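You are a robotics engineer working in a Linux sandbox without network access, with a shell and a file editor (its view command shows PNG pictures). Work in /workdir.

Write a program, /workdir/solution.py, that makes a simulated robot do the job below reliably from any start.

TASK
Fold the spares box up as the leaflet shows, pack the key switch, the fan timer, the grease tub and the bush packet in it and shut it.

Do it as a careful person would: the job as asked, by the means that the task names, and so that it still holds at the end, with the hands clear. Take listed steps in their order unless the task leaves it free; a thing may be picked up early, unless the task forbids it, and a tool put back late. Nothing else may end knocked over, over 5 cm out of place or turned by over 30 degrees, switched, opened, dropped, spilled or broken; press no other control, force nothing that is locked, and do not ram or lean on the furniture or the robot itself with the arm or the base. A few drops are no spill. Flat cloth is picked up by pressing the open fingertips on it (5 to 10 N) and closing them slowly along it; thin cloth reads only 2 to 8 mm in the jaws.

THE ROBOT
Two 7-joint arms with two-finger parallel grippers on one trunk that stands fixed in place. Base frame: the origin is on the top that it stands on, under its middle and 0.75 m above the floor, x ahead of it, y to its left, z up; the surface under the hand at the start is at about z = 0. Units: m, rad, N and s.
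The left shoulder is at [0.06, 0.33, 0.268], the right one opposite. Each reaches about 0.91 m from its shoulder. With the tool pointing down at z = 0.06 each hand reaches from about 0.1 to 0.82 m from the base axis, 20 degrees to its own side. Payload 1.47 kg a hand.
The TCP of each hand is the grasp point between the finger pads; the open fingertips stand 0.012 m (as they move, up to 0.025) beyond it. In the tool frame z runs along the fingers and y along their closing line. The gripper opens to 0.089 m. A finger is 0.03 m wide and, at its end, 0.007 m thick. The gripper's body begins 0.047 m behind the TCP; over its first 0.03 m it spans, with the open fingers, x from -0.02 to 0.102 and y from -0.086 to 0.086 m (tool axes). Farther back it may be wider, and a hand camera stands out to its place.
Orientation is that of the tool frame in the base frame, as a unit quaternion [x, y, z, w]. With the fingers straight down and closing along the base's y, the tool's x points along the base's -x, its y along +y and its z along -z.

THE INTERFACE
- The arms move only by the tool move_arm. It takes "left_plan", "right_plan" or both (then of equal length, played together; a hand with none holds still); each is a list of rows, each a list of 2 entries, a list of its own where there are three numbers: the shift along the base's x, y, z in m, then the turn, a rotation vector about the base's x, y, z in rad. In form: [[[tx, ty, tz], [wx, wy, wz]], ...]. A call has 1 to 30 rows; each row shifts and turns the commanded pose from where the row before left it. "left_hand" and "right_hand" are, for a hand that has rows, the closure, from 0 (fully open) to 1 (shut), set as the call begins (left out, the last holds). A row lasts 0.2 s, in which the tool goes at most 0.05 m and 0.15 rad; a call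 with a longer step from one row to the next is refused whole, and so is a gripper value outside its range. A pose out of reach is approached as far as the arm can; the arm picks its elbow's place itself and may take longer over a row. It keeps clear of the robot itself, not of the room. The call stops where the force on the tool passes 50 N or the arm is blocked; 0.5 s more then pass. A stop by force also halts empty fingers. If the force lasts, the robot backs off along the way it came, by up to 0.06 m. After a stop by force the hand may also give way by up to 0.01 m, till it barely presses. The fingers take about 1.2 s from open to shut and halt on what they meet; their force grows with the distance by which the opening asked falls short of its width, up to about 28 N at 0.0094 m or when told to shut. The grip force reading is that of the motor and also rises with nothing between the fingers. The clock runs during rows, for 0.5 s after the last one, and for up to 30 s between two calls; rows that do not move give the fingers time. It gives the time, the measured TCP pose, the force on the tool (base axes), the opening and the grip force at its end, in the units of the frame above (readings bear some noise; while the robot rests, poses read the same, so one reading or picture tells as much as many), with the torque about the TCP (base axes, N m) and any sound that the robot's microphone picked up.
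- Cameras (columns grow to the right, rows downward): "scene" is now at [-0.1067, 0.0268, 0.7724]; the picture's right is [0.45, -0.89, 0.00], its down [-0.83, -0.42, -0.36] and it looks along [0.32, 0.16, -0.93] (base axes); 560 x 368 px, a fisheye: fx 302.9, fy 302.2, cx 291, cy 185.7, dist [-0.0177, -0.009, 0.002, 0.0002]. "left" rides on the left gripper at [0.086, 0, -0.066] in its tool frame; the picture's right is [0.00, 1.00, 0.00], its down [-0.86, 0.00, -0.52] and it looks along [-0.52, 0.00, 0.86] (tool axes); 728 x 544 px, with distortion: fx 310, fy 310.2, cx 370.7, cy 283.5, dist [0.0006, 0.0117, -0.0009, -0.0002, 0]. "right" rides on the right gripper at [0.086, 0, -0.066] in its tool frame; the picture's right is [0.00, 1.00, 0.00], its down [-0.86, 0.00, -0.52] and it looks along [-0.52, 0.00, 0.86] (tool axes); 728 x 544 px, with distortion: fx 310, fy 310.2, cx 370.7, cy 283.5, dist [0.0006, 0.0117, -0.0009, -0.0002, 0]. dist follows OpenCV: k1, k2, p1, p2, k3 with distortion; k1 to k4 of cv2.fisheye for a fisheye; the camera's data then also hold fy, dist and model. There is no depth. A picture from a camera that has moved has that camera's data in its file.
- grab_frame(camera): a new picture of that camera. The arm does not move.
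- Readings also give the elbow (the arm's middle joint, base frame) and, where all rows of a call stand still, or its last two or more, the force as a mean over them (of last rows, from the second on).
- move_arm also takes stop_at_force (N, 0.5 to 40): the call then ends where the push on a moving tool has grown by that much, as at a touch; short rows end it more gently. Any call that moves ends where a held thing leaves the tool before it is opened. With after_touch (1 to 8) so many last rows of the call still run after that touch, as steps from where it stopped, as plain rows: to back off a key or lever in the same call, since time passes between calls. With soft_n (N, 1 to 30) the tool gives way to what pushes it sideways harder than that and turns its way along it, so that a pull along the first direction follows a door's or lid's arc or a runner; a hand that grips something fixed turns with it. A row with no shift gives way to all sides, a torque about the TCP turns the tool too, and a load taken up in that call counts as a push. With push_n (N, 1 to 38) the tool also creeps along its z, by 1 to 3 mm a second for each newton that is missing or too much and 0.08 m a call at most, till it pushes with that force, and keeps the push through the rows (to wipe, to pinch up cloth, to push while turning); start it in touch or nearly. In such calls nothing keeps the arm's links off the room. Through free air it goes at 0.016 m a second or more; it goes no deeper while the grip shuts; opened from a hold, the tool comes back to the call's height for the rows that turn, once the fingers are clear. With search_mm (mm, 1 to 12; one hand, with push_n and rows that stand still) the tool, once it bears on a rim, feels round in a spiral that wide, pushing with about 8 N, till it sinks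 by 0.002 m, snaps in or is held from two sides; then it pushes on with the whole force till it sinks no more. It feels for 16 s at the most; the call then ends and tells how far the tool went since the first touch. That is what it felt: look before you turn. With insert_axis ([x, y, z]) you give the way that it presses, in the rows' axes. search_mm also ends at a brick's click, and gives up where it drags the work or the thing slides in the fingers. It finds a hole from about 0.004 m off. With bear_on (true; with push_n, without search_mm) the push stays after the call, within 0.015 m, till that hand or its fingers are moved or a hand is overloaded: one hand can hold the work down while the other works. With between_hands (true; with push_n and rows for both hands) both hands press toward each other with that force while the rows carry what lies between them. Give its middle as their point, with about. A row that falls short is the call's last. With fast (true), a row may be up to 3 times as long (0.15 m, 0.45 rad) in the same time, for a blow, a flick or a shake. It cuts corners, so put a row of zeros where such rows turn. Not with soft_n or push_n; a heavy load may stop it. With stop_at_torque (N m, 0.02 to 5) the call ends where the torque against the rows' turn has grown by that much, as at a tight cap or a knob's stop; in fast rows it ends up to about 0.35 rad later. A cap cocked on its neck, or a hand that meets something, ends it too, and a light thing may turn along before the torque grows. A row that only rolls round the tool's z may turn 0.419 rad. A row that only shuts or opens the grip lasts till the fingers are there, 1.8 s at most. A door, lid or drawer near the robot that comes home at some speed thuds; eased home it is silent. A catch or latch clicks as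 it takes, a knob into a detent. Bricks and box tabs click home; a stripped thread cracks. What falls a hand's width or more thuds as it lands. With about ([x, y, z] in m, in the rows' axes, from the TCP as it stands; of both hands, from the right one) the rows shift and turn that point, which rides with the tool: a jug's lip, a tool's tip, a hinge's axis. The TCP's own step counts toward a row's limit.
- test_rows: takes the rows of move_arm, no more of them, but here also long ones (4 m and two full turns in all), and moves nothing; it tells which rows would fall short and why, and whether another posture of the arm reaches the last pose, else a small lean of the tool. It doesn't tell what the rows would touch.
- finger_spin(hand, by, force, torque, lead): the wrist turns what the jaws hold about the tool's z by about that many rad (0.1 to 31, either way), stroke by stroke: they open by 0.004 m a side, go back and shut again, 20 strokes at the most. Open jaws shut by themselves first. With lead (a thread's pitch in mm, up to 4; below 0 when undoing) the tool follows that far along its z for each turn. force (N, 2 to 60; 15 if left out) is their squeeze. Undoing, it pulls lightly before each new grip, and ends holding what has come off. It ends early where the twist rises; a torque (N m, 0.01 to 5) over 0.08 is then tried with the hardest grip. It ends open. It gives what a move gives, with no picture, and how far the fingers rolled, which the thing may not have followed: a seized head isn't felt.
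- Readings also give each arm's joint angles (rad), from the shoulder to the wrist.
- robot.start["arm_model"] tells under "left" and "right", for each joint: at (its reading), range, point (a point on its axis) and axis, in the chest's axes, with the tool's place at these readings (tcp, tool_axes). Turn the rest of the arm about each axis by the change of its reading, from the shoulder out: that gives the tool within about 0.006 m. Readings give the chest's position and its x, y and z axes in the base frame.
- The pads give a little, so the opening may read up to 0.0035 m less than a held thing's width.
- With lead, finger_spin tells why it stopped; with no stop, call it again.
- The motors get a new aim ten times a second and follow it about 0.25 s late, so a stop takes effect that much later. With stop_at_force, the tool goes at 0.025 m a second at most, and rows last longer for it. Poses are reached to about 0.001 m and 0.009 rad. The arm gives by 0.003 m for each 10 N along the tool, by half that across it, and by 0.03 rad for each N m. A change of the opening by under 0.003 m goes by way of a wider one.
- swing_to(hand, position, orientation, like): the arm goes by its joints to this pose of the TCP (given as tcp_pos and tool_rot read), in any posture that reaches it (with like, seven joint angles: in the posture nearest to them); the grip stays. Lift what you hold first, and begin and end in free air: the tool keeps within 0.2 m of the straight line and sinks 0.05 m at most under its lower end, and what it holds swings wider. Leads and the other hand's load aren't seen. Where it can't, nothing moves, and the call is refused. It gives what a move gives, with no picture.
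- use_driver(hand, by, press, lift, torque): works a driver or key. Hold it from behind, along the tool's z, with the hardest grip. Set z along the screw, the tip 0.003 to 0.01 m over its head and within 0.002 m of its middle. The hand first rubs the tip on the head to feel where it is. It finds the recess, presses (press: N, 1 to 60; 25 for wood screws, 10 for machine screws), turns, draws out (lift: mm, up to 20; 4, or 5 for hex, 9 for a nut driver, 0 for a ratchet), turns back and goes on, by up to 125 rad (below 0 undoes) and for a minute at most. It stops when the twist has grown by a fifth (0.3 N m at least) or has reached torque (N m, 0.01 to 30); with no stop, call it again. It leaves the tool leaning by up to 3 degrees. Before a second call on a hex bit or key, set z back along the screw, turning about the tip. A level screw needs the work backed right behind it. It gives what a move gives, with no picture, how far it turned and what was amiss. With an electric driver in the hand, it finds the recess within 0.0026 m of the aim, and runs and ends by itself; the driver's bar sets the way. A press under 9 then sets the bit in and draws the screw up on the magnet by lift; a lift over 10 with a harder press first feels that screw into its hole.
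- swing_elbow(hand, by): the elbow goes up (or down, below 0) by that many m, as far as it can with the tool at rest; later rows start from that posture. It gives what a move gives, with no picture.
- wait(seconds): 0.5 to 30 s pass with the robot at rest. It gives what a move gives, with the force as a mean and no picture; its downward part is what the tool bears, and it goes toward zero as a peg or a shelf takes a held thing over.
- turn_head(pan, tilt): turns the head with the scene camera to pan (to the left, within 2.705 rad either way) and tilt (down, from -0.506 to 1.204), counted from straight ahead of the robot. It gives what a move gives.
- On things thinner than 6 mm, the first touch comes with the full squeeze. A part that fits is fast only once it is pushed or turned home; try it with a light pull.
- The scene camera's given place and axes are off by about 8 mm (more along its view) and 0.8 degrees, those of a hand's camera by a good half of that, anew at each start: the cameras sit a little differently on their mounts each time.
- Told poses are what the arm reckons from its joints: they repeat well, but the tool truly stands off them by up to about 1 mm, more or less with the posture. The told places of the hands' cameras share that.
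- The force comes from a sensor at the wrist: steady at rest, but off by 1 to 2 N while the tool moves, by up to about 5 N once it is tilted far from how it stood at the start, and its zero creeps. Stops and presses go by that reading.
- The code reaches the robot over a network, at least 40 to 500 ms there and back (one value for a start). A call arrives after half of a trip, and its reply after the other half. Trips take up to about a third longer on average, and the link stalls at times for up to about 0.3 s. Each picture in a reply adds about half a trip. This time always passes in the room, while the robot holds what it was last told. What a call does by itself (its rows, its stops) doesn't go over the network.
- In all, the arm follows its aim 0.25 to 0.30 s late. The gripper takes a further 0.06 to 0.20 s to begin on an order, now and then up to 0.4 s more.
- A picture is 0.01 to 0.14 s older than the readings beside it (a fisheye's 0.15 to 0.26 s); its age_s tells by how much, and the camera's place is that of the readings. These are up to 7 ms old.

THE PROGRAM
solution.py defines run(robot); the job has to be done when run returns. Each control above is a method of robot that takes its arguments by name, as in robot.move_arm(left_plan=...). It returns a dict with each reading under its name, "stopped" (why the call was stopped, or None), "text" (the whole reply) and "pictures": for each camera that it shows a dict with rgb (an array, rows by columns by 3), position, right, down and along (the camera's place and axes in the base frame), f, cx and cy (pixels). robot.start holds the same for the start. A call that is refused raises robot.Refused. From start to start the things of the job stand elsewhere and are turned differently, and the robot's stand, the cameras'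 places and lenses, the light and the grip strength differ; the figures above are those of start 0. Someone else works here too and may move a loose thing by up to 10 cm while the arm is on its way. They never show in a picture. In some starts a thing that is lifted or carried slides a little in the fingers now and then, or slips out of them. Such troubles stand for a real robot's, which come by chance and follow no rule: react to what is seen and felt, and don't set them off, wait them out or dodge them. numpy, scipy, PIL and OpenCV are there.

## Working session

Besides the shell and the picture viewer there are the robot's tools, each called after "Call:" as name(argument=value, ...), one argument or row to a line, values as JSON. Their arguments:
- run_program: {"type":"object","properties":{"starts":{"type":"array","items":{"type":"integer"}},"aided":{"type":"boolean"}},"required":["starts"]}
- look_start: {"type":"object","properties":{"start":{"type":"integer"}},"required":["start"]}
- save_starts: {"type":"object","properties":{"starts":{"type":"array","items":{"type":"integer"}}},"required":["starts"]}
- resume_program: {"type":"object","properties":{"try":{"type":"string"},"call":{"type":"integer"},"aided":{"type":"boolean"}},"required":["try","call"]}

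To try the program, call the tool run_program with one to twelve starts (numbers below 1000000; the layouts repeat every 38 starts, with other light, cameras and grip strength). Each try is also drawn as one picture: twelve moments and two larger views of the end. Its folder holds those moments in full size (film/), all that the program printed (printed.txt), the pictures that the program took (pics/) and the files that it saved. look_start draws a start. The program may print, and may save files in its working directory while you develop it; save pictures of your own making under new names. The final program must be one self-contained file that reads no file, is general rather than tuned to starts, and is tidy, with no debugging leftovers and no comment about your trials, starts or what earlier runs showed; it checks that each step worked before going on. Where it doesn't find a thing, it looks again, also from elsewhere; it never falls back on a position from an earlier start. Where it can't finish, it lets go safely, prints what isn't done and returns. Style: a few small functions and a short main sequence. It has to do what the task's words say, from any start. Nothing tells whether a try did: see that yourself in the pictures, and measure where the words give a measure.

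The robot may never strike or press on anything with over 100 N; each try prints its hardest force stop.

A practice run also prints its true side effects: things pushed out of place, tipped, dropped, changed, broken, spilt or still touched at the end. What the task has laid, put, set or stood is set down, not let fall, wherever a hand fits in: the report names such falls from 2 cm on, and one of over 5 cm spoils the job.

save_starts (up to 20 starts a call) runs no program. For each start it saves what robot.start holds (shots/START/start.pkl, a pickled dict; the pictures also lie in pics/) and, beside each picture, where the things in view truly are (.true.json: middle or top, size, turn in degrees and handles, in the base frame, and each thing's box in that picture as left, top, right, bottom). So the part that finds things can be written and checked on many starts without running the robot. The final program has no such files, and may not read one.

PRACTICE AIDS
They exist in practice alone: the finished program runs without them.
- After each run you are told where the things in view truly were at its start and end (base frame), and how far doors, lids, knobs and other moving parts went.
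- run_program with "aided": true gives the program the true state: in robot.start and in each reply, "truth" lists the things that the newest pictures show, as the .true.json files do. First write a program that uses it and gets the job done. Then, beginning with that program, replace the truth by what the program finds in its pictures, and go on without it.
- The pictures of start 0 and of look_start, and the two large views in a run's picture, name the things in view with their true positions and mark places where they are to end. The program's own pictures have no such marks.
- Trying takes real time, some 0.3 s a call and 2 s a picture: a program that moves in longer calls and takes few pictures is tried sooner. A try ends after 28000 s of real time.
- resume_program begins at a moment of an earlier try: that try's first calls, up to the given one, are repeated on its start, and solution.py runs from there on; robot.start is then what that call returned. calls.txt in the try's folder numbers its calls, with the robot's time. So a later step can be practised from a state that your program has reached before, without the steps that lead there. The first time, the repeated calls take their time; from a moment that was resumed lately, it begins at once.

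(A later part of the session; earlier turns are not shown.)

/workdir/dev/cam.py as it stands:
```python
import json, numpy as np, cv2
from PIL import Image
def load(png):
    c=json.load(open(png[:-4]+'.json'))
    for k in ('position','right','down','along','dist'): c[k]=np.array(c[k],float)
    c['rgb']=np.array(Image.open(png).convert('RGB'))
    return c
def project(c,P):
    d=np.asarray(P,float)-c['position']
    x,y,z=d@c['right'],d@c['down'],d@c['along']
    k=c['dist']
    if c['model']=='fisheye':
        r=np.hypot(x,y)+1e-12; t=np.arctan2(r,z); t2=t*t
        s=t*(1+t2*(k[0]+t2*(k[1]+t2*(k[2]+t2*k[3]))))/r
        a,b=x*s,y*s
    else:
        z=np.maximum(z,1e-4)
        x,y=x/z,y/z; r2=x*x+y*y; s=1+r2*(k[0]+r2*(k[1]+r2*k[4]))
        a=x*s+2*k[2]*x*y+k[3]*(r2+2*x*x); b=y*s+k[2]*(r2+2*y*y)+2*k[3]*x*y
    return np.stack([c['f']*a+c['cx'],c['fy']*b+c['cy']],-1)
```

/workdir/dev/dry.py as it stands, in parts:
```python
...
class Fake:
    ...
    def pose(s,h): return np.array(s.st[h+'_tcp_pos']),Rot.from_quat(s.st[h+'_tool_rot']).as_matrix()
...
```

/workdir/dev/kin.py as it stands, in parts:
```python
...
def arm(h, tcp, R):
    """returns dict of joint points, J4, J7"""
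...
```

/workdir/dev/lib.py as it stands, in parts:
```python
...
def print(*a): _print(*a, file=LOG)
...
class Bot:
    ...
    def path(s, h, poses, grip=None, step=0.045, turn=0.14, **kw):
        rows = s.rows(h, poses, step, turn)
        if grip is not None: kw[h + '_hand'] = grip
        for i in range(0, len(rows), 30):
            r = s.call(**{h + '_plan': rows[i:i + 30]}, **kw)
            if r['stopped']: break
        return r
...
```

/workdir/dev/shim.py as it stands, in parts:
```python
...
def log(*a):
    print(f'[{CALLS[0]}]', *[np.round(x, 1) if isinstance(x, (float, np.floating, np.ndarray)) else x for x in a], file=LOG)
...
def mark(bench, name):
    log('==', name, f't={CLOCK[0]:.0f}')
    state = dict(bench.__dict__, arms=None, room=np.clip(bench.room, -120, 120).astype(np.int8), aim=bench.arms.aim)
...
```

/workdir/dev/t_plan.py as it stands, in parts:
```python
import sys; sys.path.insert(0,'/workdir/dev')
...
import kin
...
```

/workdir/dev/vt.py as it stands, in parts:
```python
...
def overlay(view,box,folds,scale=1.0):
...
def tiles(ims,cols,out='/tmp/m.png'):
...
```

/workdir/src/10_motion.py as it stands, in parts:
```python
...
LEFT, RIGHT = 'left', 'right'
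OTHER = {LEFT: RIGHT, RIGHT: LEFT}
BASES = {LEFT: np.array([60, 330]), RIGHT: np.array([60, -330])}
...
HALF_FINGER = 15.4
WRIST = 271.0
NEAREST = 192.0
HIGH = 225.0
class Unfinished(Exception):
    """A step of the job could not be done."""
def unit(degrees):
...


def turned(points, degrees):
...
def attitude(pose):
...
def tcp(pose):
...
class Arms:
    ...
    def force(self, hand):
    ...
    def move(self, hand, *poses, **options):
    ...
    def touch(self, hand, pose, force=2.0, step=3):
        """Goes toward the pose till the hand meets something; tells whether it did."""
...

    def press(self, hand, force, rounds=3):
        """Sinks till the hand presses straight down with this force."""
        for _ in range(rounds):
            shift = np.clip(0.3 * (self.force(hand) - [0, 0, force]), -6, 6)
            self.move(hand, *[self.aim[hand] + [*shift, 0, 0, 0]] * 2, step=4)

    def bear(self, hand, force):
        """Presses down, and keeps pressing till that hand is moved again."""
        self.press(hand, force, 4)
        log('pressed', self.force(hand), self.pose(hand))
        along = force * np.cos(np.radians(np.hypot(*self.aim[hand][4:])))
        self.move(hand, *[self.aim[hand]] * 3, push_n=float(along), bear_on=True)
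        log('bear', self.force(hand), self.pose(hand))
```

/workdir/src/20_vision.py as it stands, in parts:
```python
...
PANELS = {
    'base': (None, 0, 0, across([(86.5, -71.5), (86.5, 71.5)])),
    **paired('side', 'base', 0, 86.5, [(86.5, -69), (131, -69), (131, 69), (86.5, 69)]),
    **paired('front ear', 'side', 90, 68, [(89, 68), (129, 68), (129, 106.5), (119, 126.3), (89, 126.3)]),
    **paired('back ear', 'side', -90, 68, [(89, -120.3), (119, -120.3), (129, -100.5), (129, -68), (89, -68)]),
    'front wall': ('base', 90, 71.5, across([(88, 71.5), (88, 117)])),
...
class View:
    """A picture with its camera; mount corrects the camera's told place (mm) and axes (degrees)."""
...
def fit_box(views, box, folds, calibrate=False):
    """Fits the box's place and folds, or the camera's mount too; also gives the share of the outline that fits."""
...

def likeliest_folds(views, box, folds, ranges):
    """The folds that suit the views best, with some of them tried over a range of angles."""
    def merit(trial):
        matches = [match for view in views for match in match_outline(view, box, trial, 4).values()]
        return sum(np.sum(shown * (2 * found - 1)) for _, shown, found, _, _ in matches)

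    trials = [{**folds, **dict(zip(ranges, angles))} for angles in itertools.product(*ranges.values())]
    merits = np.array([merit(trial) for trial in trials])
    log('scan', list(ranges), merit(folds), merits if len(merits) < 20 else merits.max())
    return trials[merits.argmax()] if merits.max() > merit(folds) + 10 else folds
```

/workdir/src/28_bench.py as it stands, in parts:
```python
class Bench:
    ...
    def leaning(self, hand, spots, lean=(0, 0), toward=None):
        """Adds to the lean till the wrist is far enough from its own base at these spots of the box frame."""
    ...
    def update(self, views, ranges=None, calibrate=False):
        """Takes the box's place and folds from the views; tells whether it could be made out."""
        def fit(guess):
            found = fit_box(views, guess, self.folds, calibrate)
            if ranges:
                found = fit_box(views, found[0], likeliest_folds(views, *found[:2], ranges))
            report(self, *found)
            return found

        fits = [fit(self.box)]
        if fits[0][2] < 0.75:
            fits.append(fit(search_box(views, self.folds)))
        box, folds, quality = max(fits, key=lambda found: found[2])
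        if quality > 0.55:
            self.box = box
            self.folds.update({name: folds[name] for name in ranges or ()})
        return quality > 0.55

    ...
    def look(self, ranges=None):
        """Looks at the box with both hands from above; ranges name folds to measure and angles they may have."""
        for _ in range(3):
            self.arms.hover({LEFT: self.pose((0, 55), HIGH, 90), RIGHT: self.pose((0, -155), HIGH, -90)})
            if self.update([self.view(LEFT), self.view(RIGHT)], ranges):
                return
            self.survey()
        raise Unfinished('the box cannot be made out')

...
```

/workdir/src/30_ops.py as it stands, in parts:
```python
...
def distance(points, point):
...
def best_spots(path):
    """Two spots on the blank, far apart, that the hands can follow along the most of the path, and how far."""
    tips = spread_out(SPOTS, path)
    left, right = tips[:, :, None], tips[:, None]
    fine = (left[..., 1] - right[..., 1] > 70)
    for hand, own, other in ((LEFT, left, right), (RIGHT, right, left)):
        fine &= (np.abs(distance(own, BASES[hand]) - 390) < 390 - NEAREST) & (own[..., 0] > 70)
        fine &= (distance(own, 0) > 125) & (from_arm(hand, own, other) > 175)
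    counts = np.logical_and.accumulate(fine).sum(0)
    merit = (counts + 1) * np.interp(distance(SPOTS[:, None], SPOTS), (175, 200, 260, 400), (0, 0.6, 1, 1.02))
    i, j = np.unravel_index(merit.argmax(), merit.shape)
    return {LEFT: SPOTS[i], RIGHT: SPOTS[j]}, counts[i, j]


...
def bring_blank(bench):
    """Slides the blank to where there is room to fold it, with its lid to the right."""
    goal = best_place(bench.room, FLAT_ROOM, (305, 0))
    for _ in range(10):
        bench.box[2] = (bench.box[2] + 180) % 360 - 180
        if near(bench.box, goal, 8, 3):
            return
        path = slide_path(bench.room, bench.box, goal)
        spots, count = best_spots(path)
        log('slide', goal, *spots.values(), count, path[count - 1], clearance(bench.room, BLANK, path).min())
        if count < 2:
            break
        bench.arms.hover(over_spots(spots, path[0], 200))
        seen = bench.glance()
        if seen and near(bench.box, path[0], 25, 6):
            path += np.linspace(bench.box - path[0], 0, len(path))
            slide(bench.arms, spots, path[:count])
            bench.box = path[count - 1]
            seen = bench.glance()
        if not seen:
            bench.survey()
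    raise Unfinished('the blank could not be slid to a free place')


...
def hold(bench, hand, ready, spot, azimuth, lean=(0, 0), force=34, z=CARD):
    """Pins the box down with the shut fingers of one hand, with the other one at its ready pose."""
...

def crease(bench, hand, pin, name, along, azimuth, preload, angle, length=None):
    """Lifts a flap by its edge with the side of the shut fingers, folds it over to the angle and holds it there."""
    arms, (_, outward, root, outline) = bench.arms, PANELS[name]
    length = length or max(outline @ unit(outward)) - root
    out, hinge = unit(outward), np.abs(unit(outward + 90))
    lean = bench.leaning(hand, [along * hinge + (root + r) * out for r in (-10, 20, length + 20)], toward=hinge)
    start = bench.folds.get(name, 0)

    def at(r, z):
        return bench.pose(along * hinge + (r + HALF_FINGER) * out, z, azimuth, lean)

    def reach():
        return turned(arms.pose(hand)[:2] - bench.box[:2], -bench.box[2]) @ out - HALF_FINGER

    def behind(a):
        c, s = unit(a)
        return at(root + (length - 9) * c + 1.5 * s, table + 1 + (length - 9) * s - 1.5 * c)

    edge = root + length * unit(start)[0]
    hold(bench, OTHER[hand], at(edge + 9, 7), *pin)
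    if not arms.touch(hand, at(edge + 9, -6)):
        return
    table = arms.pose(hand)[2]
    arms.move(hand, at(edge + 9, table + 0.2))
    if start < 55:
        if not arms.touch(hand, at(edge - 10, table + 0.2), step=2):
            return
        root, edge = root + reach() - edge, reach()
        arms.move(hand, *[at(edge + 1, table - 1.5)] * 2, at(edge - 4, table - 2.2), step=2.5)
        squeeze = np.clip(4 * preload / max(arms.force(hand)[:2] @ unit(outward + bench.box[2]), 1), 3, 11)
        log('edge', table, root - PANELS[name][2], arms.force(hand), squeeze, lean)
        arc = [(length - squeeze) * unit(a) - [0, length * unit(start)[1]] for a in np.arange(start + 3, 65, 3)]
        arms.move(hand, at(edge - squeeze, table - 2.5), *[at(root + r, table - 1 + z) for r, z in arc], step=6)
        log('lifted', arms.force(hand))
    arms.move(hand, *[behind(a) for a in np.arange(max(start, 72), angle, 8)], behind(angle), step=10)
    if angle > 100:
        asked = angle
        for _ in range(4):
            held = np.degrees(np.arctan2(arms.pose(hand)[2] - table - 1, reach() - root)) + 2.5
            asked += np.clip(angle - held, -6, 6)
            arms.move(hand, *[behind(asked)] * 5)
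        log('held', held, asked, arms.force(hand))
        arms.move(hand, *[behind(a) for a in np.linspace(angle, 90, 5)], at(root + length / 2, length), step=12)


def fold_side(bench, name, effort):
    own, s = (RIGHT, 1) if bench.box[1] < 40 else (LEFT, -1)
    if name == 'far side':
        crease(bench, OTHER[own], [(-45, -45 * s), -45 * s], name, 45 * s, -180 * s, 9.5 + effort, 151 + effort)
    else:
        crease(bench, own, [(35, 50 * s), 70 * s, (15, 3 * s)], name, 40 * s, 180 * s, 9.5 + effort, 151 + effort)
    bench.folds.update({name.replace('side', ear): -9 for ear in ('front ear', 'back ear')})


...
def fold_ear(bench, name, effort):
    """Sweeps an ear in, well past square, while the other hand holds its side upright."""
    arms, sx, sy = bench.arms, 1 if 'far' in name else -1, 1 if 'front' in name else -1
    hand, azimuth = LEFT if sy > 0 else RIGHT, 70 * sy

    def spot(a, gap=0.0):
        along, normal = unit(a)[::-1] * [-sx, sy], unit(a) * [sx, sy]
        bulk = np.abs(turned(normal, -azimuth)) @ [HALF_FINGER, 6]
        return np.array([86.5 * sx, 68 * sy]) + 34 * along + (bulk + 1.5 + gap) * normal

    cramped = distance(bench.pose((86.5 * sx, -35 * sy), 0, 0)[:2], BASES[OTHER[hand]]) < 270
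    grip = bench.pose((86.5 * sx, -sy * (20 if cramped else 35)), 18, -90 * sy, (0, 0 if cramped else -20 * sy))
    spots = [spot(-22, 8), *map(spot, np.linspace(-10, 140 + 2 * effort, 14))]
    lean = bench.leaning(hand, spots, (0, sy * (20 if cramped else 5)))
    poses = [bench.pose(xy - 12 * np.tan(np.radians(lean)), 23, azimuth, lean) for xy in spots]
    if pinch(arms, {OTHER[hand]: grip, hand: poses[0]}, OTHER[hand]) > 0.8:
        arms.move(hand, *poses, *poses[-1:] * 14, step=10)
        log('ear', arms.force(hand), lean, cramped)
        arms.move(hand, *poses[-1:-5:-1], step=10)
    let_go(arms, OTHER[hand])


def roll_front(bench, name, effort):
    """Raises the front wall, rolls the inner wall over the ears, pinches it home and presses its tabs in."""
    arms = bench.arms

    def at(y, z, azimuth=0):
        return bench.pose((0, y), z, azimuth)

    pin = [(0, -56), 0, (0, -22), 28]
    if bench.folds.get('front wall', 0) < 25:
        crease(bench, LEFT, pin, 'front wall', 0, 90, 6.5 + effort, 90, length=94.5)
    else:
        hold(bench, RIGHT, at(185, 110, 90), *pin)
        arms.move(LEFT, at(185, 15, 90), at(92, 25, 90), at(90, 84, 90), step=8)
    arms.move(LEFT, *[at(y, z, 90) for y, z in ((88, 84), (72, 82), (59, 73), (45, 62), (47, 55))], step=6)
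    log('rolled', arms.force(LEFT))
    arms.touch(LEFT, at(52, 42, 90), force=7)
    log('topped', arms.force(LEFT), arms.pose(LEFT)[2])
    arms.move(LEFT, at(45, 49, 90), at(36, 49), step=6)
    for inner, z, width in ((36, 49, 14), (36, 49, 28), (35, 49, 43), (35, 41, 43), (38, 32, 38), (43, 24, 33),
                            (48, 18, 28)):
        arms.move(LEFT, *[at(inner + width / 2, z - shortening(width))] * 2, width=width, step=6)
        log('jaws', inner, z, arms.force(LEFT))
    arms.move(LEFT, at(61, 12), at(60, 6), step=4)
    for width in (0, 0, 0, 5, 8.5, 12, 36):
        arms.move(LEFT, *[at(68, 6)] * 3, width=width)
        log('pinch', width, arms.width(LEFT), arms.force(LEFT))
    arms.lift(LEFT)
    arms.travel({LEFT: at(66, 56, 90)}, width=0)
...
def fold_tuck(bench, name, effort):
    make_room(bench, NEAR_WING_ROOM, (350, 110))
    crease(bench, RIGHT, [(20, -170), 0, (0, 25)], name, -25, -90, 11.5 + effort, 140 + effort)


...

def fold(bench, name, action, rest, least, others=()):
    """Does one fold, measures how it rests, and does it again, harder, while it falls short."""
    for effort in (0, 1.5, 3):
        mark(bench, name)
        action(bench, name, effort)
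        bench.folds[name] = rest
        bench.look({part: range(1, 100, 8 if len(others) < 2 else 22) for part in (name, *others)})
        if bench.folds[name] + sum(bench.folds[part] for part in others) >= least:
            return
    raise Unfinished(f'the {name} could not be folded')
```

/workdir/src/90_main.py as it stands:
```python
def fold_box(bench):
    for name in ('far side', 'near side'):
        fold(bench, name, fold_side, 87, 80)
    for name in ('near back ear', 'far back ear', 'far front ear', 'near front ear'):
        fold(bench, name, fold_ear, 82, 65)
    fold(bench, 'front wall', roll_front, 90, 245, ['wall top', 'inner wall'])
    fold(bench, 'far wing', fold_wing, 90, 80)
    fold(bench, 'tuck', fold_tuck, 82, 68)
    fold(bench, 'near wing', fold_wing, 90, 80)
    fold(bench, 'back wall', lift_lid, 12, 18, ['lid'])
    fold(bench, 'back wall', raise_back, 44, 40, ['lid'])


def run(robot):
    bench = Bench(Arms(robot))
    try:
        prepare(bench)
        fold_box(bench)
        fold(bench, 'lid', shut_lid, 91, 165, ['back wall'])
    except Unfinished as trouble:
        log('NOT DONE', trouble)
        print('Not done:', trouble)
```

```bash
cd /workdir; for s in 22 5 37; do echo $s; sed -n '1,/== far side/p' runs/040_start$s/log.txt | cut -c1-150 | head -24; done
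```

```text
22
[17] survey [ 228. -140.  -66.] [ 228. -140.  -66.] [204. 164.   4.]
[17] slide [ 265. -155.    0.] [-100   95] [103 -30] 49 [ 265. -155.    0.] 22.2
[21]   fit q=84 [ 236.3 -145.4  -65.5] err [ 8.3 -5.4  0.5]
[24] press 3.5 3.4 [-1.7  2.3  5.6] [-1.5 -0.9  4.6]
[26] slid [2.2 2.8 6.9] [-0.4 -2.1  4.1]
[29]   fit q=12 [ 263.3 -156.3    0.9] err [21.3  2.7 28.9]
[29]   fit q=91 [ 251.2 -163.4  -28.2] err [ 9.2 -4.4 -0.2]
[29] slide [ 265. -155.    0.] [-100   95] [100 -88] 49 [ 265. -155.    0.] 22.2
[32]   fit q=86 [ 249.6 -164.9  -28.2] err [ 7.6 -5.9 -0.2]
[35] press 3.3 3.3 [-0.7  2.4  5.8] [-1.  -0.9  5.9]
[37] slid [1.5 2.7 7.1] [-1.6 -0.8  4.5]
[40]   fit q=85 [ 263.9 -164.7   -8.5] err [ 8.9 -5.7  0.5]
[40] slide [ 265. -155.    0.] [-45 138] [  35 -255] 49 [ 265. -155.    0.] 20.2
[43]   fit q=93 [ 262.6 -166.3   -8.4] err [ 7.6 -7.3  0.6]
[46] press 3.5 3.3 [-1.4  3.   7.6] [-0.2  2.4  6.4]
[48] slid [ 2.6 -1.4  5.4] [-2.6  0.1  5.1]
[51]   fit q=97 [ 262.9 -160.3   -2.8] err [ 7.9 -6.3  0.2]
[63] calibrate right [ -5.3  -0.2 -13.7  -0.7  -1.    0.4] [ 254.4 -152.1   -2.7] [ 255. -154.   -3.] 96.8
[74] calibrate left [-0.8  0.1 -5.6  3.7 -1.1 -0.5] [ 251.8 -154.    -3.2] [ 255. -154.   -3.] 94.5
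[74] slide [ 265. -155.    0.] [-45 138] [  35 -255] 49 [ 265. -155.    0.] 22.2
[78]   fit q=97 [ 254.5 -154.7   -2.7] err [-0.5 -0.7  0.3]
[81] press 3.3 3.2 [-1.   0.1  4.9] [-1.3 -2.   5.4]
[83] slid [-1.  -1.6  4. ] [-2.2 -0.1  4.7]
[86]   fit q=100 [ 262.1 -154.7   -1.3] err [ 0.1 -0.7  0.7]
5
[17] survey [ 232. -156.  -81.] [ 232. -153.  -83.] [236. 132.  68.]
[17] slide [ 280. -185.  -10.] [-100   95] [103  35] 43 [ 274.1 -192.1  -15.7] 8.0
[21]   fit q=74 [ 229.6 -149.1  -82.7] err [-2.4  3.9  0.3]
[21]   fit q=74 [ 229.4 -148.6  -82.7] err [-2.6  4.4  0.3]
[24] press 3.3 3.3 [-1.6  1.8  5.6] [-2.2 -1.1  7.3]
[26] slid [1.2 0.9 6.7] [-1.9 -3.6  7. ]
[29]   fit q=8 [ 268.  -195.7  -17. ] err [25.  -4.7 28. ]
[29]   fit q=96 [ 240.6 -186.1  -45.2] err [-2.4  4.9 -0.2]
[29] slide [ 280. -185.  -10.] [-100   95] [103 -30] 49 [ 280. -185.  -10.] 8.0
[32]   fit q=86 [ 239.3 -186.4  -45.3] err [-3.7  4.6 -0.3]
[35] press 3.4 3.1 [-0.8  1.7  6.2] [-1.2 -0.7  4.1]
[37] slid [2.8 1.3 8.3] [-1.9 -3.1  7.2]
[40]   fit q=85 [ 262.3 -193.2  -25.8] err [-3.7  3.8  0.2]
[40] slide [ 280. -185.  -10.] [-45 138] [  88 -195] 49 [ 280. -185.  -10.] 8.0
[43]   fit q=89 [ 261.9 -193.4  -25.8] err [-4.1  3.6  0.2]
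[46] press 3.1 3.2 [-1.7  0.7  6.7] [1.1 1.5 3.1]
[48] slid [ 1.7 -1.2  6.9] [-1.8 -1.3  4.3]
[51]   fit q=91 [ 267.9 -187.4  -17.7] err [-4.1  3.6  0.3]
[51] slide [ 280. -185.  -10.] [-45 138] [  35 -255] 49 [ 280. -185.  -10.] 5.0
[55]   fit q=92 [ 267.4 -186.8  -17.7] err [-4.6  4.2  0.3]
[58] press 3.3 3.5 [-1.5 -0.2  4.6] [-1.8  1.5  8.4]
[60] slid [ 1.3 -1.   7. ] [-2.3  0.4  4.9]
[63]   fit q=95 [ 277.  -187.5  -13.5] err [-4.   3.5 -0.5]
[63] slide [ 280. -185.  -10.] [-45 138] [  35 -255] 49 [ 280. -185.  -10.] 5.0
37
[18] survey [172. 124. 150.] [174. 121. 150.] [216. 616.  42.]
[18] slide [305. 180.   0.] [  35 -255] [-103  -30] 15 [183.8 159.5  77.1] 8.4
[22]   fit q=93 [178.1 119.3 150.4] err [ 4.1 -1.7  0.4]
[25] press 3.7 3.3 [-1.3 -0.6  3.9] [-1.7 -3.   7.2]
[28] slid [-0.2  2.6  4.2] [ 1.9 -1.   4.9]
[31]   fit q=5 [190.8 167.3  75.3] err [ 29.8  30.3 -40.7]
[31]   fit q=91 [164.6 135.8 115.9] err [ 3.6 -1.2 -0.1]
[31] slide [305. 180.   0.] [  88 -195] [-103  -30] 22 [207.7 159.8  58.6] 9.5
[34]   fit q=91 [164.  135.8 116. ] err [ 3.  -1.2 -0. ]
[37] press 3.6 3.3 [-2.9  0.5  6.9] [-1.2 -2.1  5.7]
[39] slid [-0.7  2.9  6.5] [ 0.3 -2.   5.1]
[42]   fit q=6 [211.4 163.4  58.4] err [ 37.4  13.4 -30.6]
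[42]   fit q=96 [177.4 148.3  89.2] err [ 3.4 -1.7  0.2]
[42] slide [305. 180.   0.] [100 -88] [ -88 -195] 49 [305. 180.   0.] 9.5
[45]   fit q=90 [178.2 148.7  89.2] err [ 4.2 -1.3  0.2]
[48] press 3.5 3.2 [-1.7  0.8  4.1] [-2.2 -1.3  6.1]
[52] slid [-0.7  3.1  6.6] [-2.5  0.9  5.6]
[55]   fit q=7 [301.  171.6  -1.9] err [ 46.  -14.4 -27.9]
[55]   fit q=98 [258.5 185.   25.6] err [ 3.5 -1.  -0.4]
[55] slide [305. 180.   0.] [100  95] [ -35 -255] 49 [305. 180.   0.] 9.5
[59]   fit q=96 [259.6 184.7  25.6] err [ 4.6 -1.3 -0.4]
[62] press 3.7 3.3 [-1.1  0.4  3.5] [-2.  -2.1  5.8]
[64] slid [-0.9  1.7  3.8] [-1.2  1.4  4.8]
[67]   fit q=99 [288.9 183.9   8.7] err [ 3.9 -2.1 -0.3]
```

```bash
cd /workdir; F() { sed -n "/$2/,\$p" runs/040_start$1/log.txt | grep -v '\] pressed \[\|scan\|jaws' | cut -c1-185 | head -$3; echo; }; F 2 '== near side' 30; F 5 '== near front ear' 12; F 22 '== near side' 7;  F 22 '== front wall' 48
```

```text
[93] == near side t=153
[100] bear [-4.8  7.1 34.7] [ 328.3 -132.3    5.    71.    14.2    3.4]
[104] edge 0.6 -1.5 [-13.2   0.4  10.2] 3.0 [0. 0.]
[105] lifted [ 0.2  0.  -0.1]
[110] held 151.3 149.5 [ 0.2  0.2 -0.1]
[115]   fit q=74 [ 295.  -181.4    1.4] err [-0.  -0.4 -0.6] FS=88/86 NS=35/3 FFE=-17/-18 NFE=-13/0 FBE=-20/-18 NBE=-14
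[115]   fit q=78 [ 294.6 -181.4    1.4] err [-0.4 -0.4 -0.6] FS=88/86 NS=36/3 FFE=-17/-18 NFE=-9/0 FBE=-20/-18 NBE=-10
[115] == near side t=196
[122] bear [-4.7  7.3 34.9] [ 329.1 -130.6    4.6   71.3   14.3    3.3]
[123]   > stopped in row 5 (right hand): the force on the tool passed its limit at 50 N (the readings are from after the stop); the commanded pose is now the measured one
[126] edge 0.7 6.7 [-5.8 -0.4  9. ] 7.6 [0. 0.]
[127] lifted [0.1 0.  0. ]
[132] held 152.6 152.1 [ 0.1 -0.2  0.2]
[137]   fit q=71 [ 311.8 -184.7   -0.4] err [-0.2 -0.7 -0.4] FS=88/86 NS=29 FFE=1/-18 NFE=-13/0 FBE=1/-18 NBE=-14
[137]   fit q=77 [ 311.2 -184.7   -0.3] err [-0.8 -0.7 -0.3] FS=87/86 NS=31 FFE=-18/-18 NFE=-8/0 FBE=-20/-18 NBE=-9
[137] == near side t=238
[144] bear [-4.3  7.4 35. ] [ 346.4 -135.7    4.8   69.7   14.2    3.2]
[148] edge 0.4 4.4 [-10.6   0.1  10.2] 4.7 [0. 0.]
[149] lifted [-20.1  -2.5   1.4]
[154] held 153.5 157.8 [-3.4 -0.3  8.5]
[159]   fit q=89 [ 315.1 -185.3    1.6] err [-0.9 -0.3 -0.4] FS=86/86 NS=80/80 FFE=-18/-18 NFE=-2/-1 FBE=-20/-18 NBE=1/-1
[159] NOT DONE the near side could not be folded

[201] == near front ear t=389
[202]   > right hand out of reach, approached as far as the arm can: row 9 (row 9: the arm would meet the robot's body; short by 0.005 m and 0.0 rad)
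[203]   > right hand out of reach, approached as far as the arm can: row 6 (row 6: the arm would meet the robot's body; short by 0.004 m and 0.0 rad)
[204]   > right hand out of reach, approached as far as the arm can: row 6 (row 6: the arm would meet the robot's body; short by 0.006 m and 0.0 rad)
[204] NOT DONE a hand did not get to its place

[113] == near side t=207
[120] bear [-4.   7.7 34.7] [ 294.6 -103.3    4.8   69.9   14.5    3. ]
[124] edge 0.5 -0.7 [-11.6   1.8   7.6] 3.3 [0. 0.]
[125] lifted [-0.2 -0.2  0. ]
[130] held 150.5 151.0 [0.  0.  0.2]
[135]   fit q=65 [ 260.3 -154.7    0.8] err [-1.7  0.3  0.8] FS=86/86 NS=37/9 FFE=-14/-14 NFE=-10/0 FBE=-15/-14 NBE=-10
[135]   fit q=66 [ 260.3 -154.7    0.8] err [-1.7  0.3  0.8] FS=86/86 NS=37/9 FFE=-14/-14 NFE=-10/0 FBE=-15/-14 NBE=-10

[221] == front wall t=438
[228] bear [-3.9 -0.9 30.2] [ 285.8 -216.2    3.3    2.7    0.8  -22.2]
[232] edge 0.6 2.3 [0.3 3.6 6.4] 7.3 [0. 0.]
[233] lifted [0.6 3.1 1.9]
[235] rolled [-0.7  1.9  6.8]
[236] topped [0.  0.5 2.8] 51.7
[242]   > stopped in row 3 (left hand): the held thing left the tool; the commanded pose is now the measured one
[246] pinch 0 16.1 [ 1.1 -4.1  5.5]
[247] pinch 0 9.2 [-0.8  1.4  7.8]
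[248] pinch 0 9.2 [-0.5  1.4  7.8]
[249] pinch 5 9.2 [ 0.6 -0.4  0.7]
[250] pinch 8.5 9.7 [ 0.3 -0.3  0.2]
[251] pinch 12 11.5 [0.5 0.  0.1]
[252] pinch 36 35.7 [0.5 0.1 0. ]
[256]   > heard: click, click
[256] seated [ 0.4 -0.1  1.7] 48.7
[260]   fit q=61 [ 281.2 -159.7    2.9] err [-0.8  0.3 -0.1] FS=88/90 NS=88/89 FFE=90/90 NFE=90/90 FBE=82/81 NBE=81/80 FW=88/89 WT=67/88 IW=2/90
[260]   fit q=62 [ 281.3 -159.7    2.9] err [-0.7  0.3 -0.1] FS=88/90 NS=88/89 FFE=90/90 NFE=90/90 FBE=82/81 NBE=81/80 FW=87/89 WT=68/88 IW=2/90
[260] == front wall t=507
[267] bear [-3.6  2.  28.8] [ 284.9 -215.7    3.1    2.9    0.6  -22.4]
[270] rolled [ 0.4 -0.2  0. ]
[271] topped [0.3 0.2 0.9] 48.7
[281] pinch 0 9.2 [ 1.9 -3.2  0.2]
[282] pinch 0 9.2 [ 1.8 -3.2  0.2]
[283] pinch 0 9.2 [ 1.9 -3.1  0.1]
[284] pinch 5 9.2 [ 1.3 -3.6  0.3]
[285] pinch 8.5 9.2 [ 0.9 -2.7 -1. ]
[286] pinch 12 12.4 [ 0.6 -1.   0.2]
[287] pinch 36 35.7 [ 0.6 -0.4  0.1]
[291] seated [0.2 0.  1.9] 48.7
[295]   fit q=59 [ 280.8 -159.3    2.9] err [-0.2  0.7 -0.1] FS=88/90 NS=89/89 FFE=90/90 NFE=90/90 FBE=82/81 NBE=81/80 FW=87/89 WT=68/89 IW=2/90
[295]   fit q=59 [ 280.8 -159.3    2.9] err [-0.2  0.7 -0.1] FS=88/90 NS=89/89 FFE=90/90 NFE=90/90 FBE=82/81 NBE=81/80 FW=88/89 WT=67/89 IW=2/90
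[295] == front wall t=576
[302] bear [-4.1  1.  26. ] [ 285.1 -215.     3.2    2.9    0.6  -22.2]
[305] rolled [ 0.7 -0.1  0.1]
[306] topped [0.6 0.5 1.2] 48.7
[316] pinch 0 9.2 [ 2.4 -4.4  0.2]
[317] pinch 0 9.2 [ 1.8 -4.5  0.3]
[318] pinch 0 9.2 [ 1.6 -3.   1. ]
[319] pinch 5 9.2 [ 1.  -3.9  0.2]
[320] pinch 8.5 9.7 [ 1.  -1.9  0. ]
[321] pinch 12 12.4 [ 0.9 -0.7 -0.1]
[322] pinch 36 36.3 [0.6 0.  0.3]
[326] seated [0.3 0.1 2.1] 48.5
[331]   fit q=60 [ 280.2 -159.     3. ] err [-0.8  1.  -0. ] FS=88/90 NS=88/89 FFE=90/90 NFE=90/90 FBE=82/81 NBE=81/80 FW=87/89 WT=67/89 IW=2/90
[331]   fit q=62 [ 280.2 -159.     3. ] err [-0.8  1.  -0. ] FS=89/90 NS=88/89 FFE=90/90 NFE=90/90 FBE=82/81 NBE=81/80 FW=88/89 WT=67/89 IW=2/90
[331] NOT DONE the front wall could not be folded
```

```bash
cd /workdir; F() { sed -n "/$2/,\$p" runs/040_start$1/log.txt | grep -v '\] pressed \[\|scan' | cut -c1-185 | head -$3; echo; }; F 37 '== far side' 14; F 37 '== front wall' 52
```

```text
[128] == far side t=247
[135] bear [-5.6 -0.9 33.6] [259.1 227.5   3.2  45.5  -0.5   0.5]
[139] edge 0.6 0.2 [4.3 0.9 2.9] 8.8 [0. 0.]
[140] lifted [ 6.6 -0.8  2.7]
[145] held 149.8 168.5 [ 3.7 -2.9 14.4]
[150]   fit q=91 [302.5 183.3  -0.6] err [ 1.5  0.3 -0.6] FS=84/85 FFE=-12/-12 FBE=-12/-12
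[150] == near side t=286
[157] bear [-3.6 -7.4 35.8] [337.7 133.8   4.6 -70.5  14.2  -3. ]
[158]   > stopped in row 5 (left hand): the force on the tool passed its limit at 50 N (the readings are from after the stop); the commanded pose is now the measured one
[161] edge 0.8 8.4 [-4.   0.   7.6] 9.5 [0. 0.]
[162] lifted [ 0.5 -0.3 -0.1]
[167] held 151.6 150.2 [0.6 0.3 0. ]
[172]   fit q=85 [305.2 184.5  -0.9] err [1.2 0.5 0.1] FS=85/85 NS=18 FFE=-11/-12 NFE=-15 FBE=-12/-12 NBE=-15
[172] == near side t=326

[239] == front wall t=455
[246] bear [-4.4 -5.6 26.7] [310.2 128.2   3.3  -2.9  -1.6 -22.8]
[250] edge 0.7 1.6 [-2.2 13.2  8.1] 3.0 [0. 0.]
[251] lifted [ 0.7  0.  -0.2]
[253] rolled [ 0.5  0.1 -0.1]
[254] topped [ 0.5  0.  -0.1] 41.1
[256] jaws 36 49 [ 0.5  0.  -0.1]
[257] jaws 36 49 [ 0.8 -0.1 -0.1]
[258] jaws 35 49 [ 0.7 -0.1 -0.1]
[259] jaws 35 41 [ 0.6 -0.3 -0.4]
[260] jaws 38 32 [0.6 0.  0.1]
[261] jaws 43 24 [ 0.8 -0.1 -0.1]
[262] jaws 48 18 [ 0.8  0.2 -0.1]
[264] pinch 0 0.0 [ 1.1 -0.4 -0.1]
[265] pinch 0 0.0 [ 1.  -0.3 -0.2]
[266] pinch 0 0.0 [ 0.9 -0.4 -0.2]
[267] pinch 5 3.9 [ 0.6 -0.2 -0.3]
[268] pinch 8.5 8.1 [ 0.7 -0.1 -0.1]
[269] pinch 12 12.0 [ 0.7  0.  -0.1]
[270] pinch 36 36.0 [ 0.7 -0.1  0. ]
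[274] seated [0.7 0.  0. ] 25.9
[278]   fit q=95 [312.4 183.4  -3. ] err [ 1.4 -0.6  0. ] FS=83/84 NS=79/80 FFE=90/82 NFE=90/78 FBE=82/82 NBE=81/80 FW=-0/1 WT=0/-1 IW=0
[278] == front wall t=517
[285] bear [-3.9 -6.4 25.6] [310.6 128.3   3.4  -3.   -1.5 -22.9]
[289] edge 0.8 0.8 [-0.3 12.6  5.1] 3.0 [0. 0.]
[290] lifted [1.1 2.1 0.8]
[292] rolled [-1.7 -0.6  8.6]
[293] topped [1.6 1.8 3.5] 55.6
[295] jaws 36 49 [ 0.5 -1.8  4.1]
[296] jaws 36 49 [ 0.1 -2.4  4.4]
[297] jaws 35 49 [ 0.8 -2.1  3.5]
[298] jaws 35 41 [-0.5  1.7  9.6]
[299] jaws 38 32 [-5.3 16.8 26.1]
[300] jaws 43 24 [-1.9 26.4 24.5]
[301] jaws 48 18 [ 2.2 11.  11.1]
[303] pinch 0 47.1 [-1.4 -8.3 11.6]
[304] pinch 0 47.1 [-0.9 -6.6 11.6]
[305] pinch 0 46.8 [-0.5 -6.  11.5]
[306] pinch 5 44.4 [1.3 2.2 3.2]
[307] pinch 8.5 44.1 [1.3 2.8 3.3]
[308] pinch 12 42.9 [1.5 2.2 3.7]
[309] pinch 36 41.7 [1.4 1.8 3. ]
[310]   > stopped in row 2 (left hand): the held thing left the tool; the commanded pose is now the measured one
[314] seated [-0.4 -0.2  3.1] 50.4
[319]   fit q=88 [312.9 182.7  -3. ] err [ 0.9 -1.3 -0. ] FS=85/85 NS=81/82 FFE=90/82 NFE=90/78 FBE=83/82 NBE=82/80 FW=40/42 WT=46/54 IW=47/44
[319] == front wall t=604
[326] bear [-3.2 -5.6 26.4] [310.9 127.7   3.5  -2.6  -1.4 -22.9]
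[329] rolled [-2.8 -3.   9. ]
[330] topped [0.9 0.2 2.6] 58.2
[332] jaws 36 49 [ 0.7  0.  -0.3]
[333] jaws 36 49 [ 0.7 -0.4 -0.1]
[334] jaws 35 49 [ 0.9 -0.5 -0.2]
```

```bash
cd /workdir; cat > dev/raw.py <<'EOF'
import sys,json,numpy as np
np.set_printoptions(precision=1,suppress=True,linewidth=200)
run,a,b=sys.argv[1],int(sys.argv[2]),int(sys.argv[3])
for l in open(f'/workdir/runs/{run}/raw.txt'):
    r=json.loads(l)
    if a<=r['call']<=b and 'left_tcp_pos' in r:
        print(r['call'],r['name'],r['opts'],r['clock'],(r.get('stopped') or '')[:30])
        for h in sys.argv[4:] or ('left','right'): print('   ',h,np.array(r[h+'_tcp_pos'])*1000,np.array(r[h+'_contact_force']),round(r[h+'_width']*1000,1),np.round(r[h+'_joint angles'],2).tolist())
EOF
python3 dev/raw.py 040_start37 157 161; python3 dev/raw.py 040_start5 202 203 right; for s in 2 22 5 37; do grep -h 'edge\|lifted' runs/040_start$s/log.txt | cut -c1-70 | paste - -; done
```

```text
157 move_arm {'push_n': 32.795412773975265, 'bear_on': True} 299.0 
    left [147.2 145.   30.8] [ 0.5  0.  -0.2] 0.0 [1.45, -0.52, -0.56, 3.16, -0.58, 0.51, -1.67]
    right [343.6 132.6  27.8] [-3.6 -7.4 35.8] 0.0 [0.75, 0.6, 0.22, 1.83, 0.14, 0.83, 2.06]
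158 move_arm {'stop_at_force': 2.0} 300.5 stopped in row 5 (left hand): 
    left [147.4 144.3  24.8] [ 0.5 -0.1  0.1] 0.0 [1.46, -0.48, -0.56, 3.16, -0.58, 0.46, -1.67]
    right [343.6 132.7  28.9] [-0.6 -1.6  3.1] 0.0 [0.75, 0.6, 0.22, 1.83, 0.14, 0.84, 2.07]
159 move_arm {} 301.3 
    left [146.4 144.8  24.6] [ 0.6 -0.1  0.4] 0.0 [1.46, -0.48, -0.56, 3.16, -0.58, 0.46, -1.68]
    right [343.6 132.8  28.9] [-0.6 -1.6  3.1] 0.0 [0.75, 0.6, 0.22, 1.83, 0.14, 0.84, 2.06]
160 move_arm {'stop_at_force': 2.0} 302.4 stopped in row 3 (left hand): 
    left [147.3 144.5  24.9] [ 0.3 -0.1  0.1] 0.0 [1.46, -0.48, -0.56, 3.16, -0.58, 0.46, -1.68]
    right [343.6 132.8  29.2] [-0.3 -0.7  1.4] 0.0 [0.75, 0.6, 0.22, 1.83, 0.14, 0.84, 2.06]
161 move_arm {} 303.9 
    left [151.1 144.6  24.9] [-4.   0.   7.6] 0.0 [1.46, -0.46, -0.57, 3.14, -0.58, 0.46, -1.69]
    right [343.6 132.8  29.3] [-0.3 -0.3  1.2] 0.0 [0.75, 0.6, 0.22, 1.83, 0.14, 0.84, 2.06]
202 move_arm {'right_hand': 0.550561797752809, 'left_hand': 1.0} 394.6 
    right [ 196.1 -197.    46.9] [ 0.2 -0.1  0.5] 40.0 [1.29, -0.86, -0.89, 3.16, -0.9, 0.84, 3.04]
203 move_arm {'right_hand': 0.550561797752809, 'left_hand': 1.0} 396.4 
    right [ 196.7 -196.6   46.1] [ 0.5 -0.3  0.5] 40.0 [1.29, -0.84, -0.87, 3.16, -0.89, 0.83, 3.05]
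[82] edge 0.6 1.2 [4.9 0.  2.6] 7.8 [0. 0.]	[83] lifted [7.6 2.2 3.8]
[104] edge 0.6 -1.5 [-13.2   0.4  10.2] 3.0 [0. 0.]	[105] lifted [ 0.2  0.  -0.1]
[126] edge 0.7 6.7 [-5.8 -0.4  9. ] 7.6 [0. 0.]	[127] lifted [0.1 0.  0. ]
[148] edge 0.4 4.4 [-10.6   0.1  10.2] 4.7 [0. 0.]	[149] lifted [-20.1  -2.5   1.4]
[101] edge 0.6 -0.5 [3.9 0.9 3.3] 9.8 [0. 0.]	[102] lifted [7.7 1.7 4.1]
[124] edge 0.5 -0.7 [-11.6   1.8   7.6] 3.3 [0. 0.]	[125] lifted [-0.2 -0.2  0. ]
[146] edge 0.3 7.3 [-5.3 -1.9  9. ] 8.3 [0. 0.]	[147] lifted [-1.8  0.2 -0.3]
[168] edge 0.5 2.6 [-10.7   2.    7.9] 4.7 [0. 0.]	[169] lifted [-21.4  -2.1   7.4]
[232] edge 0.6 2.3 [0.3 3.6 6.4] 7.3 [0. 0.]	[233] lifted [0.6 3.1 1.9]
[114] edge 0.6 0.1 [ 4.8 -3.4  2.8] 7.0 [0. 0.]	[115] lifted [7.6 0.  4.4]
[137] edge 0.6 -1.6 [-11.1   1.8   8.8] 3.4 [0. 0.]	[138] lifted [ 0.4 -0.2  0.1]
[159] edge 0.6 1.0 [-7.7  1.4  7.6] 5.6 [0. 0.]	[160] lifted [-21.4  -0.6  12. ]
[139] edge 0.6 0.2 [4.3 0.9 2.9] 8.8 [0. 0.]	[140] lifted [ 6.6 -0.8  2.7]
[161] edge 0.8 8.4 [-4.   0.   7.6] 9.5 [0. 0.]	[162] lifted [ 0.5 -0.3 -0.1]
[183] edge 0.8 2.5 [-12.1  -2.3   9. ] 3.6 [0. 0.]	[184] lifted [-20.4   3.3   4.1]
[250] edge 0.7 1.6 [-2.2 13.2  8.1] 3.0 [0. 0.]	[251] lifted [ 0.7  0.  -0.2]
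[289] edge 0.8 0.8 [-0.3 12.6  5.1] 3.0 [0. 0.]	[290] lifted [1.1 2.1 0.8]
```

```bash
cd /workdir; python3 - <<'EOF'
import sys; sys.path.insert(0,'dev')
from vt import *
import kin
for z in (0,20,200):
  for lean in ((0,0),(0,10),(0,20),(10,0)):
    out=[]
    for w in (190,200,210,220,230):
        l=np.array(lean,float); wr=BASES[RIGHT]+w*unit(55); tip=wr-WRIST*np.sin(np.radians(l))
        p=np.array([*tip,z,0,*l]); out.append(np.degrees(3.159-kin.arm('right',tcp(p),attitude(p).as_matrix())['j4']))
    print(z,lean,np.array(out))
EOF
```

```text
0 (0, 0) [-4.  -2.   0.   2.   3.9]
0 (0, 10) [-3.6 -1.6  0.4  2.3  4.3]
0 (0, 20) [-2.9 -0.9  1.1  3.1  5.1]
0 (10, 0) [-3.6 -1.5  0.5  2.5  4.4]
20 (0, 0) [-3.5 -1.6  0.4  2.3  4.2]
20 (0, 10) [-3.  -1.   0.9  2.8  4.7]
20 (0, 20) [-2.4 -0.4  1.5  3.4  5.4]
20 (10, 0) [-3.1 -1.1  0.8  2.8  4.7]
200 (0, 0) [19.1 20.1 21.1 22.3 23.4]
200 (0, 10) [20.3 21.3 22.3 23.4 24.6]
200 (0, 20) [20.3 21.3 22.3 23.5 24.6]
200 (10, 0) [19.8 20.7 21.8 22.9 24. ]
```

```bash
cd /workdir; python3 - <<'EOF'
p='src/10_motion.py'; s=open(p).read()
s=s.replace("NEAREST = 192.0","NEAREST = 215.0")
a=s.index('    def press(self'); b=s.index('    def bear(self')
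s=s[:a]+'''    def press(self, hand, force, rounds=4):
        """Moves on till what the hand touches pushes back with this force."""
        for _ in range(rounds):
            shift = np.clip(0.35 * (self.force(hand) - force), -6, 6)
            self.move(hand, *[self.aim[hand] + [*shift, 0, 0, 0]] * 2, step=4)

'''+s[b:]
s=s.replace("self.press(hand, force, 4)","self.press(hand, [0, 0, force])")
open(p,'w').write(s)

p='src/30_ops.py'; s=open(p).read()
a=s.index('def crease'); b=s.index('def fold_side')
s=s[:a]+'''def crease(bench, hand, pin, name, along, azimuth, preload, angle, length=None):
    """Lifts a flap by its edge with the side of the shut fingers, folds it over to the angle and holds it there."""
    arms, (_, outward, root, outline) = bench.arms, PANELS[name]
    length = length or max(outline @ unit(outward)) - root
    out, hinge = unit(outward), np.abs(unit(outward + 90))
    lean = bench.leaning(hand, [along * hinge + (root + r) * out for r in (-10, 20, length + 20)], toward=hinge)

    def at(r, z):
        return bench.pose(along * hinge + (r + HALF_FINGER) * out, z, azimuth, lean)

    def reach(pose):
        return turned(pose[:2] - bench.box[:2], -bench.box[2]) @ out - HALF_FINGER

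    def behind(a):
        c, s = unit(a)
        return at(root + (length - 9) * c + 1.5 * s, table + 1 + (length - 9) * s - 1.5 * c)

    edge = root + length
    hold(bench, OTHER[hand], at(edge + 9, 7), *pin)
    if not arms.touch(hand, at(edge + 9, -4), step=2):
        return
    table = arms.pose(hand)[2]
    if bench.folds.get(name, 0) < 55:
        arms.move(hand, at(edge + 9, table + 0.3), at(edge - 1, table + 0.3), step=3)
        arms.press(hand, [*(preload * unit(outward + bench.box[2])), 2], rounds=5)
        root += np.clip(reach(arms.pose(hand)) - edge, -2.5, 2.5)
        arm, low = max(reach(arms.aim[hand]) - root, length - 13), arms.aim[hand][2]
        log('edge', table, reach(arms.pose(hand)) - edge, arms.force(hand), length - arm, low, arms.pose(hand)[2], lean)
        arms.move(hand, *[at(root + r, low + z) for r, z in arm * unit(np.arange(3, 65, 3)).T], step=6)
        log('lifted', arms.force(hand))
    else:
        arms.move(hand, at(edge + 9, table + 5), at(root + length * 0.6, table + 15), step=10)
    arms.move(hand, *[behind(a) for a in np.arange(72, angle, 8)], behind(angle), step=10)
    if angle > 100:
        asked = angle
        for _ in range(4):
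            held = np.degrees(np.arctan2(arms.pose(hand)[2] - table - 1, reach(arms.pose(hand)) - root)) + 2.5
            asked += np.clip(angle - held, -6, 6)
            arms.move(hand, *[behind(asked)] * 5)
        log('held', held, asked, arms.force(hand))
        arms.move(hand, *[behind(a) for a in np.linspace(angle, 90, 5)], at(root + length / 2, length), step=12)


'''+s[b:]
s=s.replace("9.5 + effort","11 + effort").replace("11.5 + effort","13 + effort").replace("6.5 + effort","8 + effort")
s=s.replace('''    grip = bench.pose((86.5 * sx, -sy * (20 if cramped else 35)), 18, -90 * sy, (0, 0 if cramped else -20 * sy))
''','''    held = (86.5 * sx, -sy * (20 if cramped else 35))
    slant = bench.leaning(OTHER[hand], [held], (0, 0 if cramped else -20 * sy), toward=(0, 1))
    grip = bench.pose(held, 18, -90 * sy, slant)
''')
s=s.replace("lean = bench.leaning(hand, spots, (0, sy * (20 if cramped else 5)))","lean = bench.leaning(hand, spots, slant + (0, sy * (19 if cramped else 25)))")
s=s.replace('''((36, 49, 14), (36, 49, 28), (35, 49, 43), (35, 41, 43), (38, 32, 38), (43, 24, 33),
                            (48, 18, 28))''','''((36, 49, 14), (36, 49, 30), (35, 49, 45), (35, 49, 58), (35, 41, 58), (35, 38, 44),
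                            (38, 32, 38), (43, 24, 33), (48, 18, 28))''')
s=s.replace("if bench.folds.get('front wall', 0) < 25:","if bench.folds.get('wall top', 0) < 25:")
a=s.index('def fold(bench')
s=s[:a]+'''def fold(bench, name, action, rest, least, trials=None):
    """Does one fold, measures how it rests, and does it again, harder, while it falls short."""
    trials = trials or [{name: angle} for angle in ANGLES]
    for effort in range(4):
        mark(bench, name)
        action(bench, name, effort)
        bench.folds[name] = rest
        bench.look(trials)
        if sum(bench.folds[part] for part in trials[0]) >= least:
            return
    raise Unfinished(f'the {name} could not be folded')
'''
s=s.replace("\nSPOTS = ",'''
ANGLES = range(1, 100, 8)
FRONT_STATES = [dict.fromkeys(('front wall', 'wall top', 'inner wall'), angle) for angle in ANGLES]
LID_STATES = [{'back wall': wall, 'lid': lid} for wall in ANGLES for lid in ANGLES]
SPOTS = ''',1)
s=s.replace("for _ in range(10):\n        bench.box[2]","for _ in range(16):\n        bench.box[2]")
s=s.replace("(np.abs(distance(own, BASES[hand]) - 390) < 390 - NEAREST)","(np.abs(distance(own, BASES[hand]) - 400) < 192)")
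open(p,'w').write(s)

p='src/20_vision.py'; s=open(p).read()
s=s.replace('''def likeliest_folds(views, box, folds, ranges):
    """The folds that suit the views best, with some of them tried over a range of angles."""''','''def likeliest_folds(views, box, folds, trials):
    """The folds as expected, unless one of the trials suits the views clearly better."""''')
s=s.replace("trials = [{**folds, **dict(zip(ranges, angles))} for angles in itertools.product(*ranges.values())]","trials = [{**folds, **trial} for trial in trials]")
s=s.replace("log('scan', list(ranges), merit(folds)","log('scan', merit(folds)")
open(p,'w').write(s)
p='src/28_bench.py'; s=open(p).read()
s=s.replace("for name in ranges or ()","for name in (trials[0] if trials else ())").replace("ranges name folds to measure and angles they may have","trials are states that the folds to measure may be in").replace("ranges","trials")
open(p,'w').write(s)
p='src/90_main.py'; s=open(p).read()
s=s.replace("90, 245, ['wall top', 'inner wall'])","90, 230, FRONT_STATES)").replace("['lid'])","LID_STATES)").replace("['back wall'])","LID_STATES)").replace("fold_side, 87, 80)","fold_side, 87, 82)")
open(p,'w').write(s)
EOF
bash dev/mk.sh; python3 dev/dry.py 1 5 16 21 22 27 31 37 2>&1 | cut -c1-200; python3 dev/t_plan.py | grep 'FAIL\|{.[a-z]'
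cat > /tmp/t1.py <<'EOF'
import sys; sys.path.insert(0,'/workdir/dev')
from vt import *
fs=sorted(glob.glob('runs/040_start22/pics/*.png'))[-2:]
views=[View(load(f),np.array(m)) for f,m in zip(fs,([-0.8,0.1,-5.6,.37,-.11,-.05],[-5.3,-0.2,-13.7,-.07,-.1,.04]))]
F={'far side':89,'near side':89,'far front ear':90,'near front ear':90,'far back ear':81,'near back ear':80,'front wall':90,'wall top':90,'inner wall':90}
b,f,q=fit_box(views,np.array([281,-160,3.]),F); print(fs,b,q,f)
tiles([overlay(v,b,f) for v in views],2)
EOF
python3 /tmp/t1.py
```

```text
layout 1
   calls 281 clock 523 [(300, 180, 0), (350, 195, 0)]
layout 5
   far side {'arms': 16} [ 347. -151.   46.] [ 218. -213.    6.] ['fold_side:685', 'crease:671']
   near wing {'arms': 15} [ 391. -229.    7.] [ 279. -239.   39.] ['fold_wing:782', 'crease:671']
   calls 288 clock 535 [(270, -180, -12), (305, -80, 0), (350, -80, 0)]
layout 16
   calls 297 clock 559 [(305, -190, 0), (305, -80, 0), (350, -55, 0)]
layout 21
   near wing {'arms': 18} [391.  51.   7.] [279.  35.  40.] ['fold_wing:782', 'crease:671']
   calls 289 clock 546 [(285, 180, 0), (305, 200, 0), (350, 200, 0)]
layout 22
   near front ear {'j7L': -5} [133. -60.  45.] [ 168. -172.   42.] ['fold_ear:720', 'pinch:693']
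   near front ear {'j7L': -5} [204. -97.  45.] [ 168. -172.   42.] ['fold_ear:721']
   far wing {'arms': 17} [ 346. -210.   40.] [ 240. -252.    7.] ['fold_wing:779', 'crease:671']
   far wing {'arms': 15} [315.  19. 249.] [ 278. -188.  249.] ['look:524']
   calls 296 clock 552 [(255, -155, 0), (305, -35, -10), (325, -20, 0)]
layout 27
   near front ear {'j7L': -5} [133. -60.  45.] [ 168. -172.   42.] ['fold_ear:720', 'pinch:693']
   near front ear {'j7L': -5} [204. -97.  45.] [ 168. -172.   42.] ['fold_ear:721']
   calls 297 clock 561 [(255, -155, 0), (295, -40, -5), (325, -50, 0)]
layout 31
   calls 289 clock 543 [(305, -60, 0), (305, 50, 0), (350, 55, 0)]
layout 37
   near wing {'arms': 18} [391.  51.   7.] [279.  35.  40.] ['fold_wing:782', 'crease:671']
   calls 298 clock 568 [(285, 170, 0), (305, 185, 0), (350, 200, 0)]
15 77 [ 315. -200.   -5.] [(49, 323, 8)] {'pole': 6}
36 78 [ 305. -135.    0.] [(49, 323, 16)] {'pole': 13}
['runs/040_start22/pics/376_left.png', 'runs/040_start22/pics/377_right.png'] [ 281.  -158.9    2.8] 0.5974643423137876 {'far side': np.float64(88.78147852223915), 'near side': np.float64(87.39962848170937), 'far front ear': np.float64(90.0086735776668), 'near front ear': np.float64(89.99819005058849), 'far back ear': np.float64(81.1396129330929), 'near back ear': np.float64(79.95798353702553), 'front wall': np.float64(88.69568838847346), 'wall top': np.float64(90.06239378926082), 'inner wall': np.float64(90.0)}
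```

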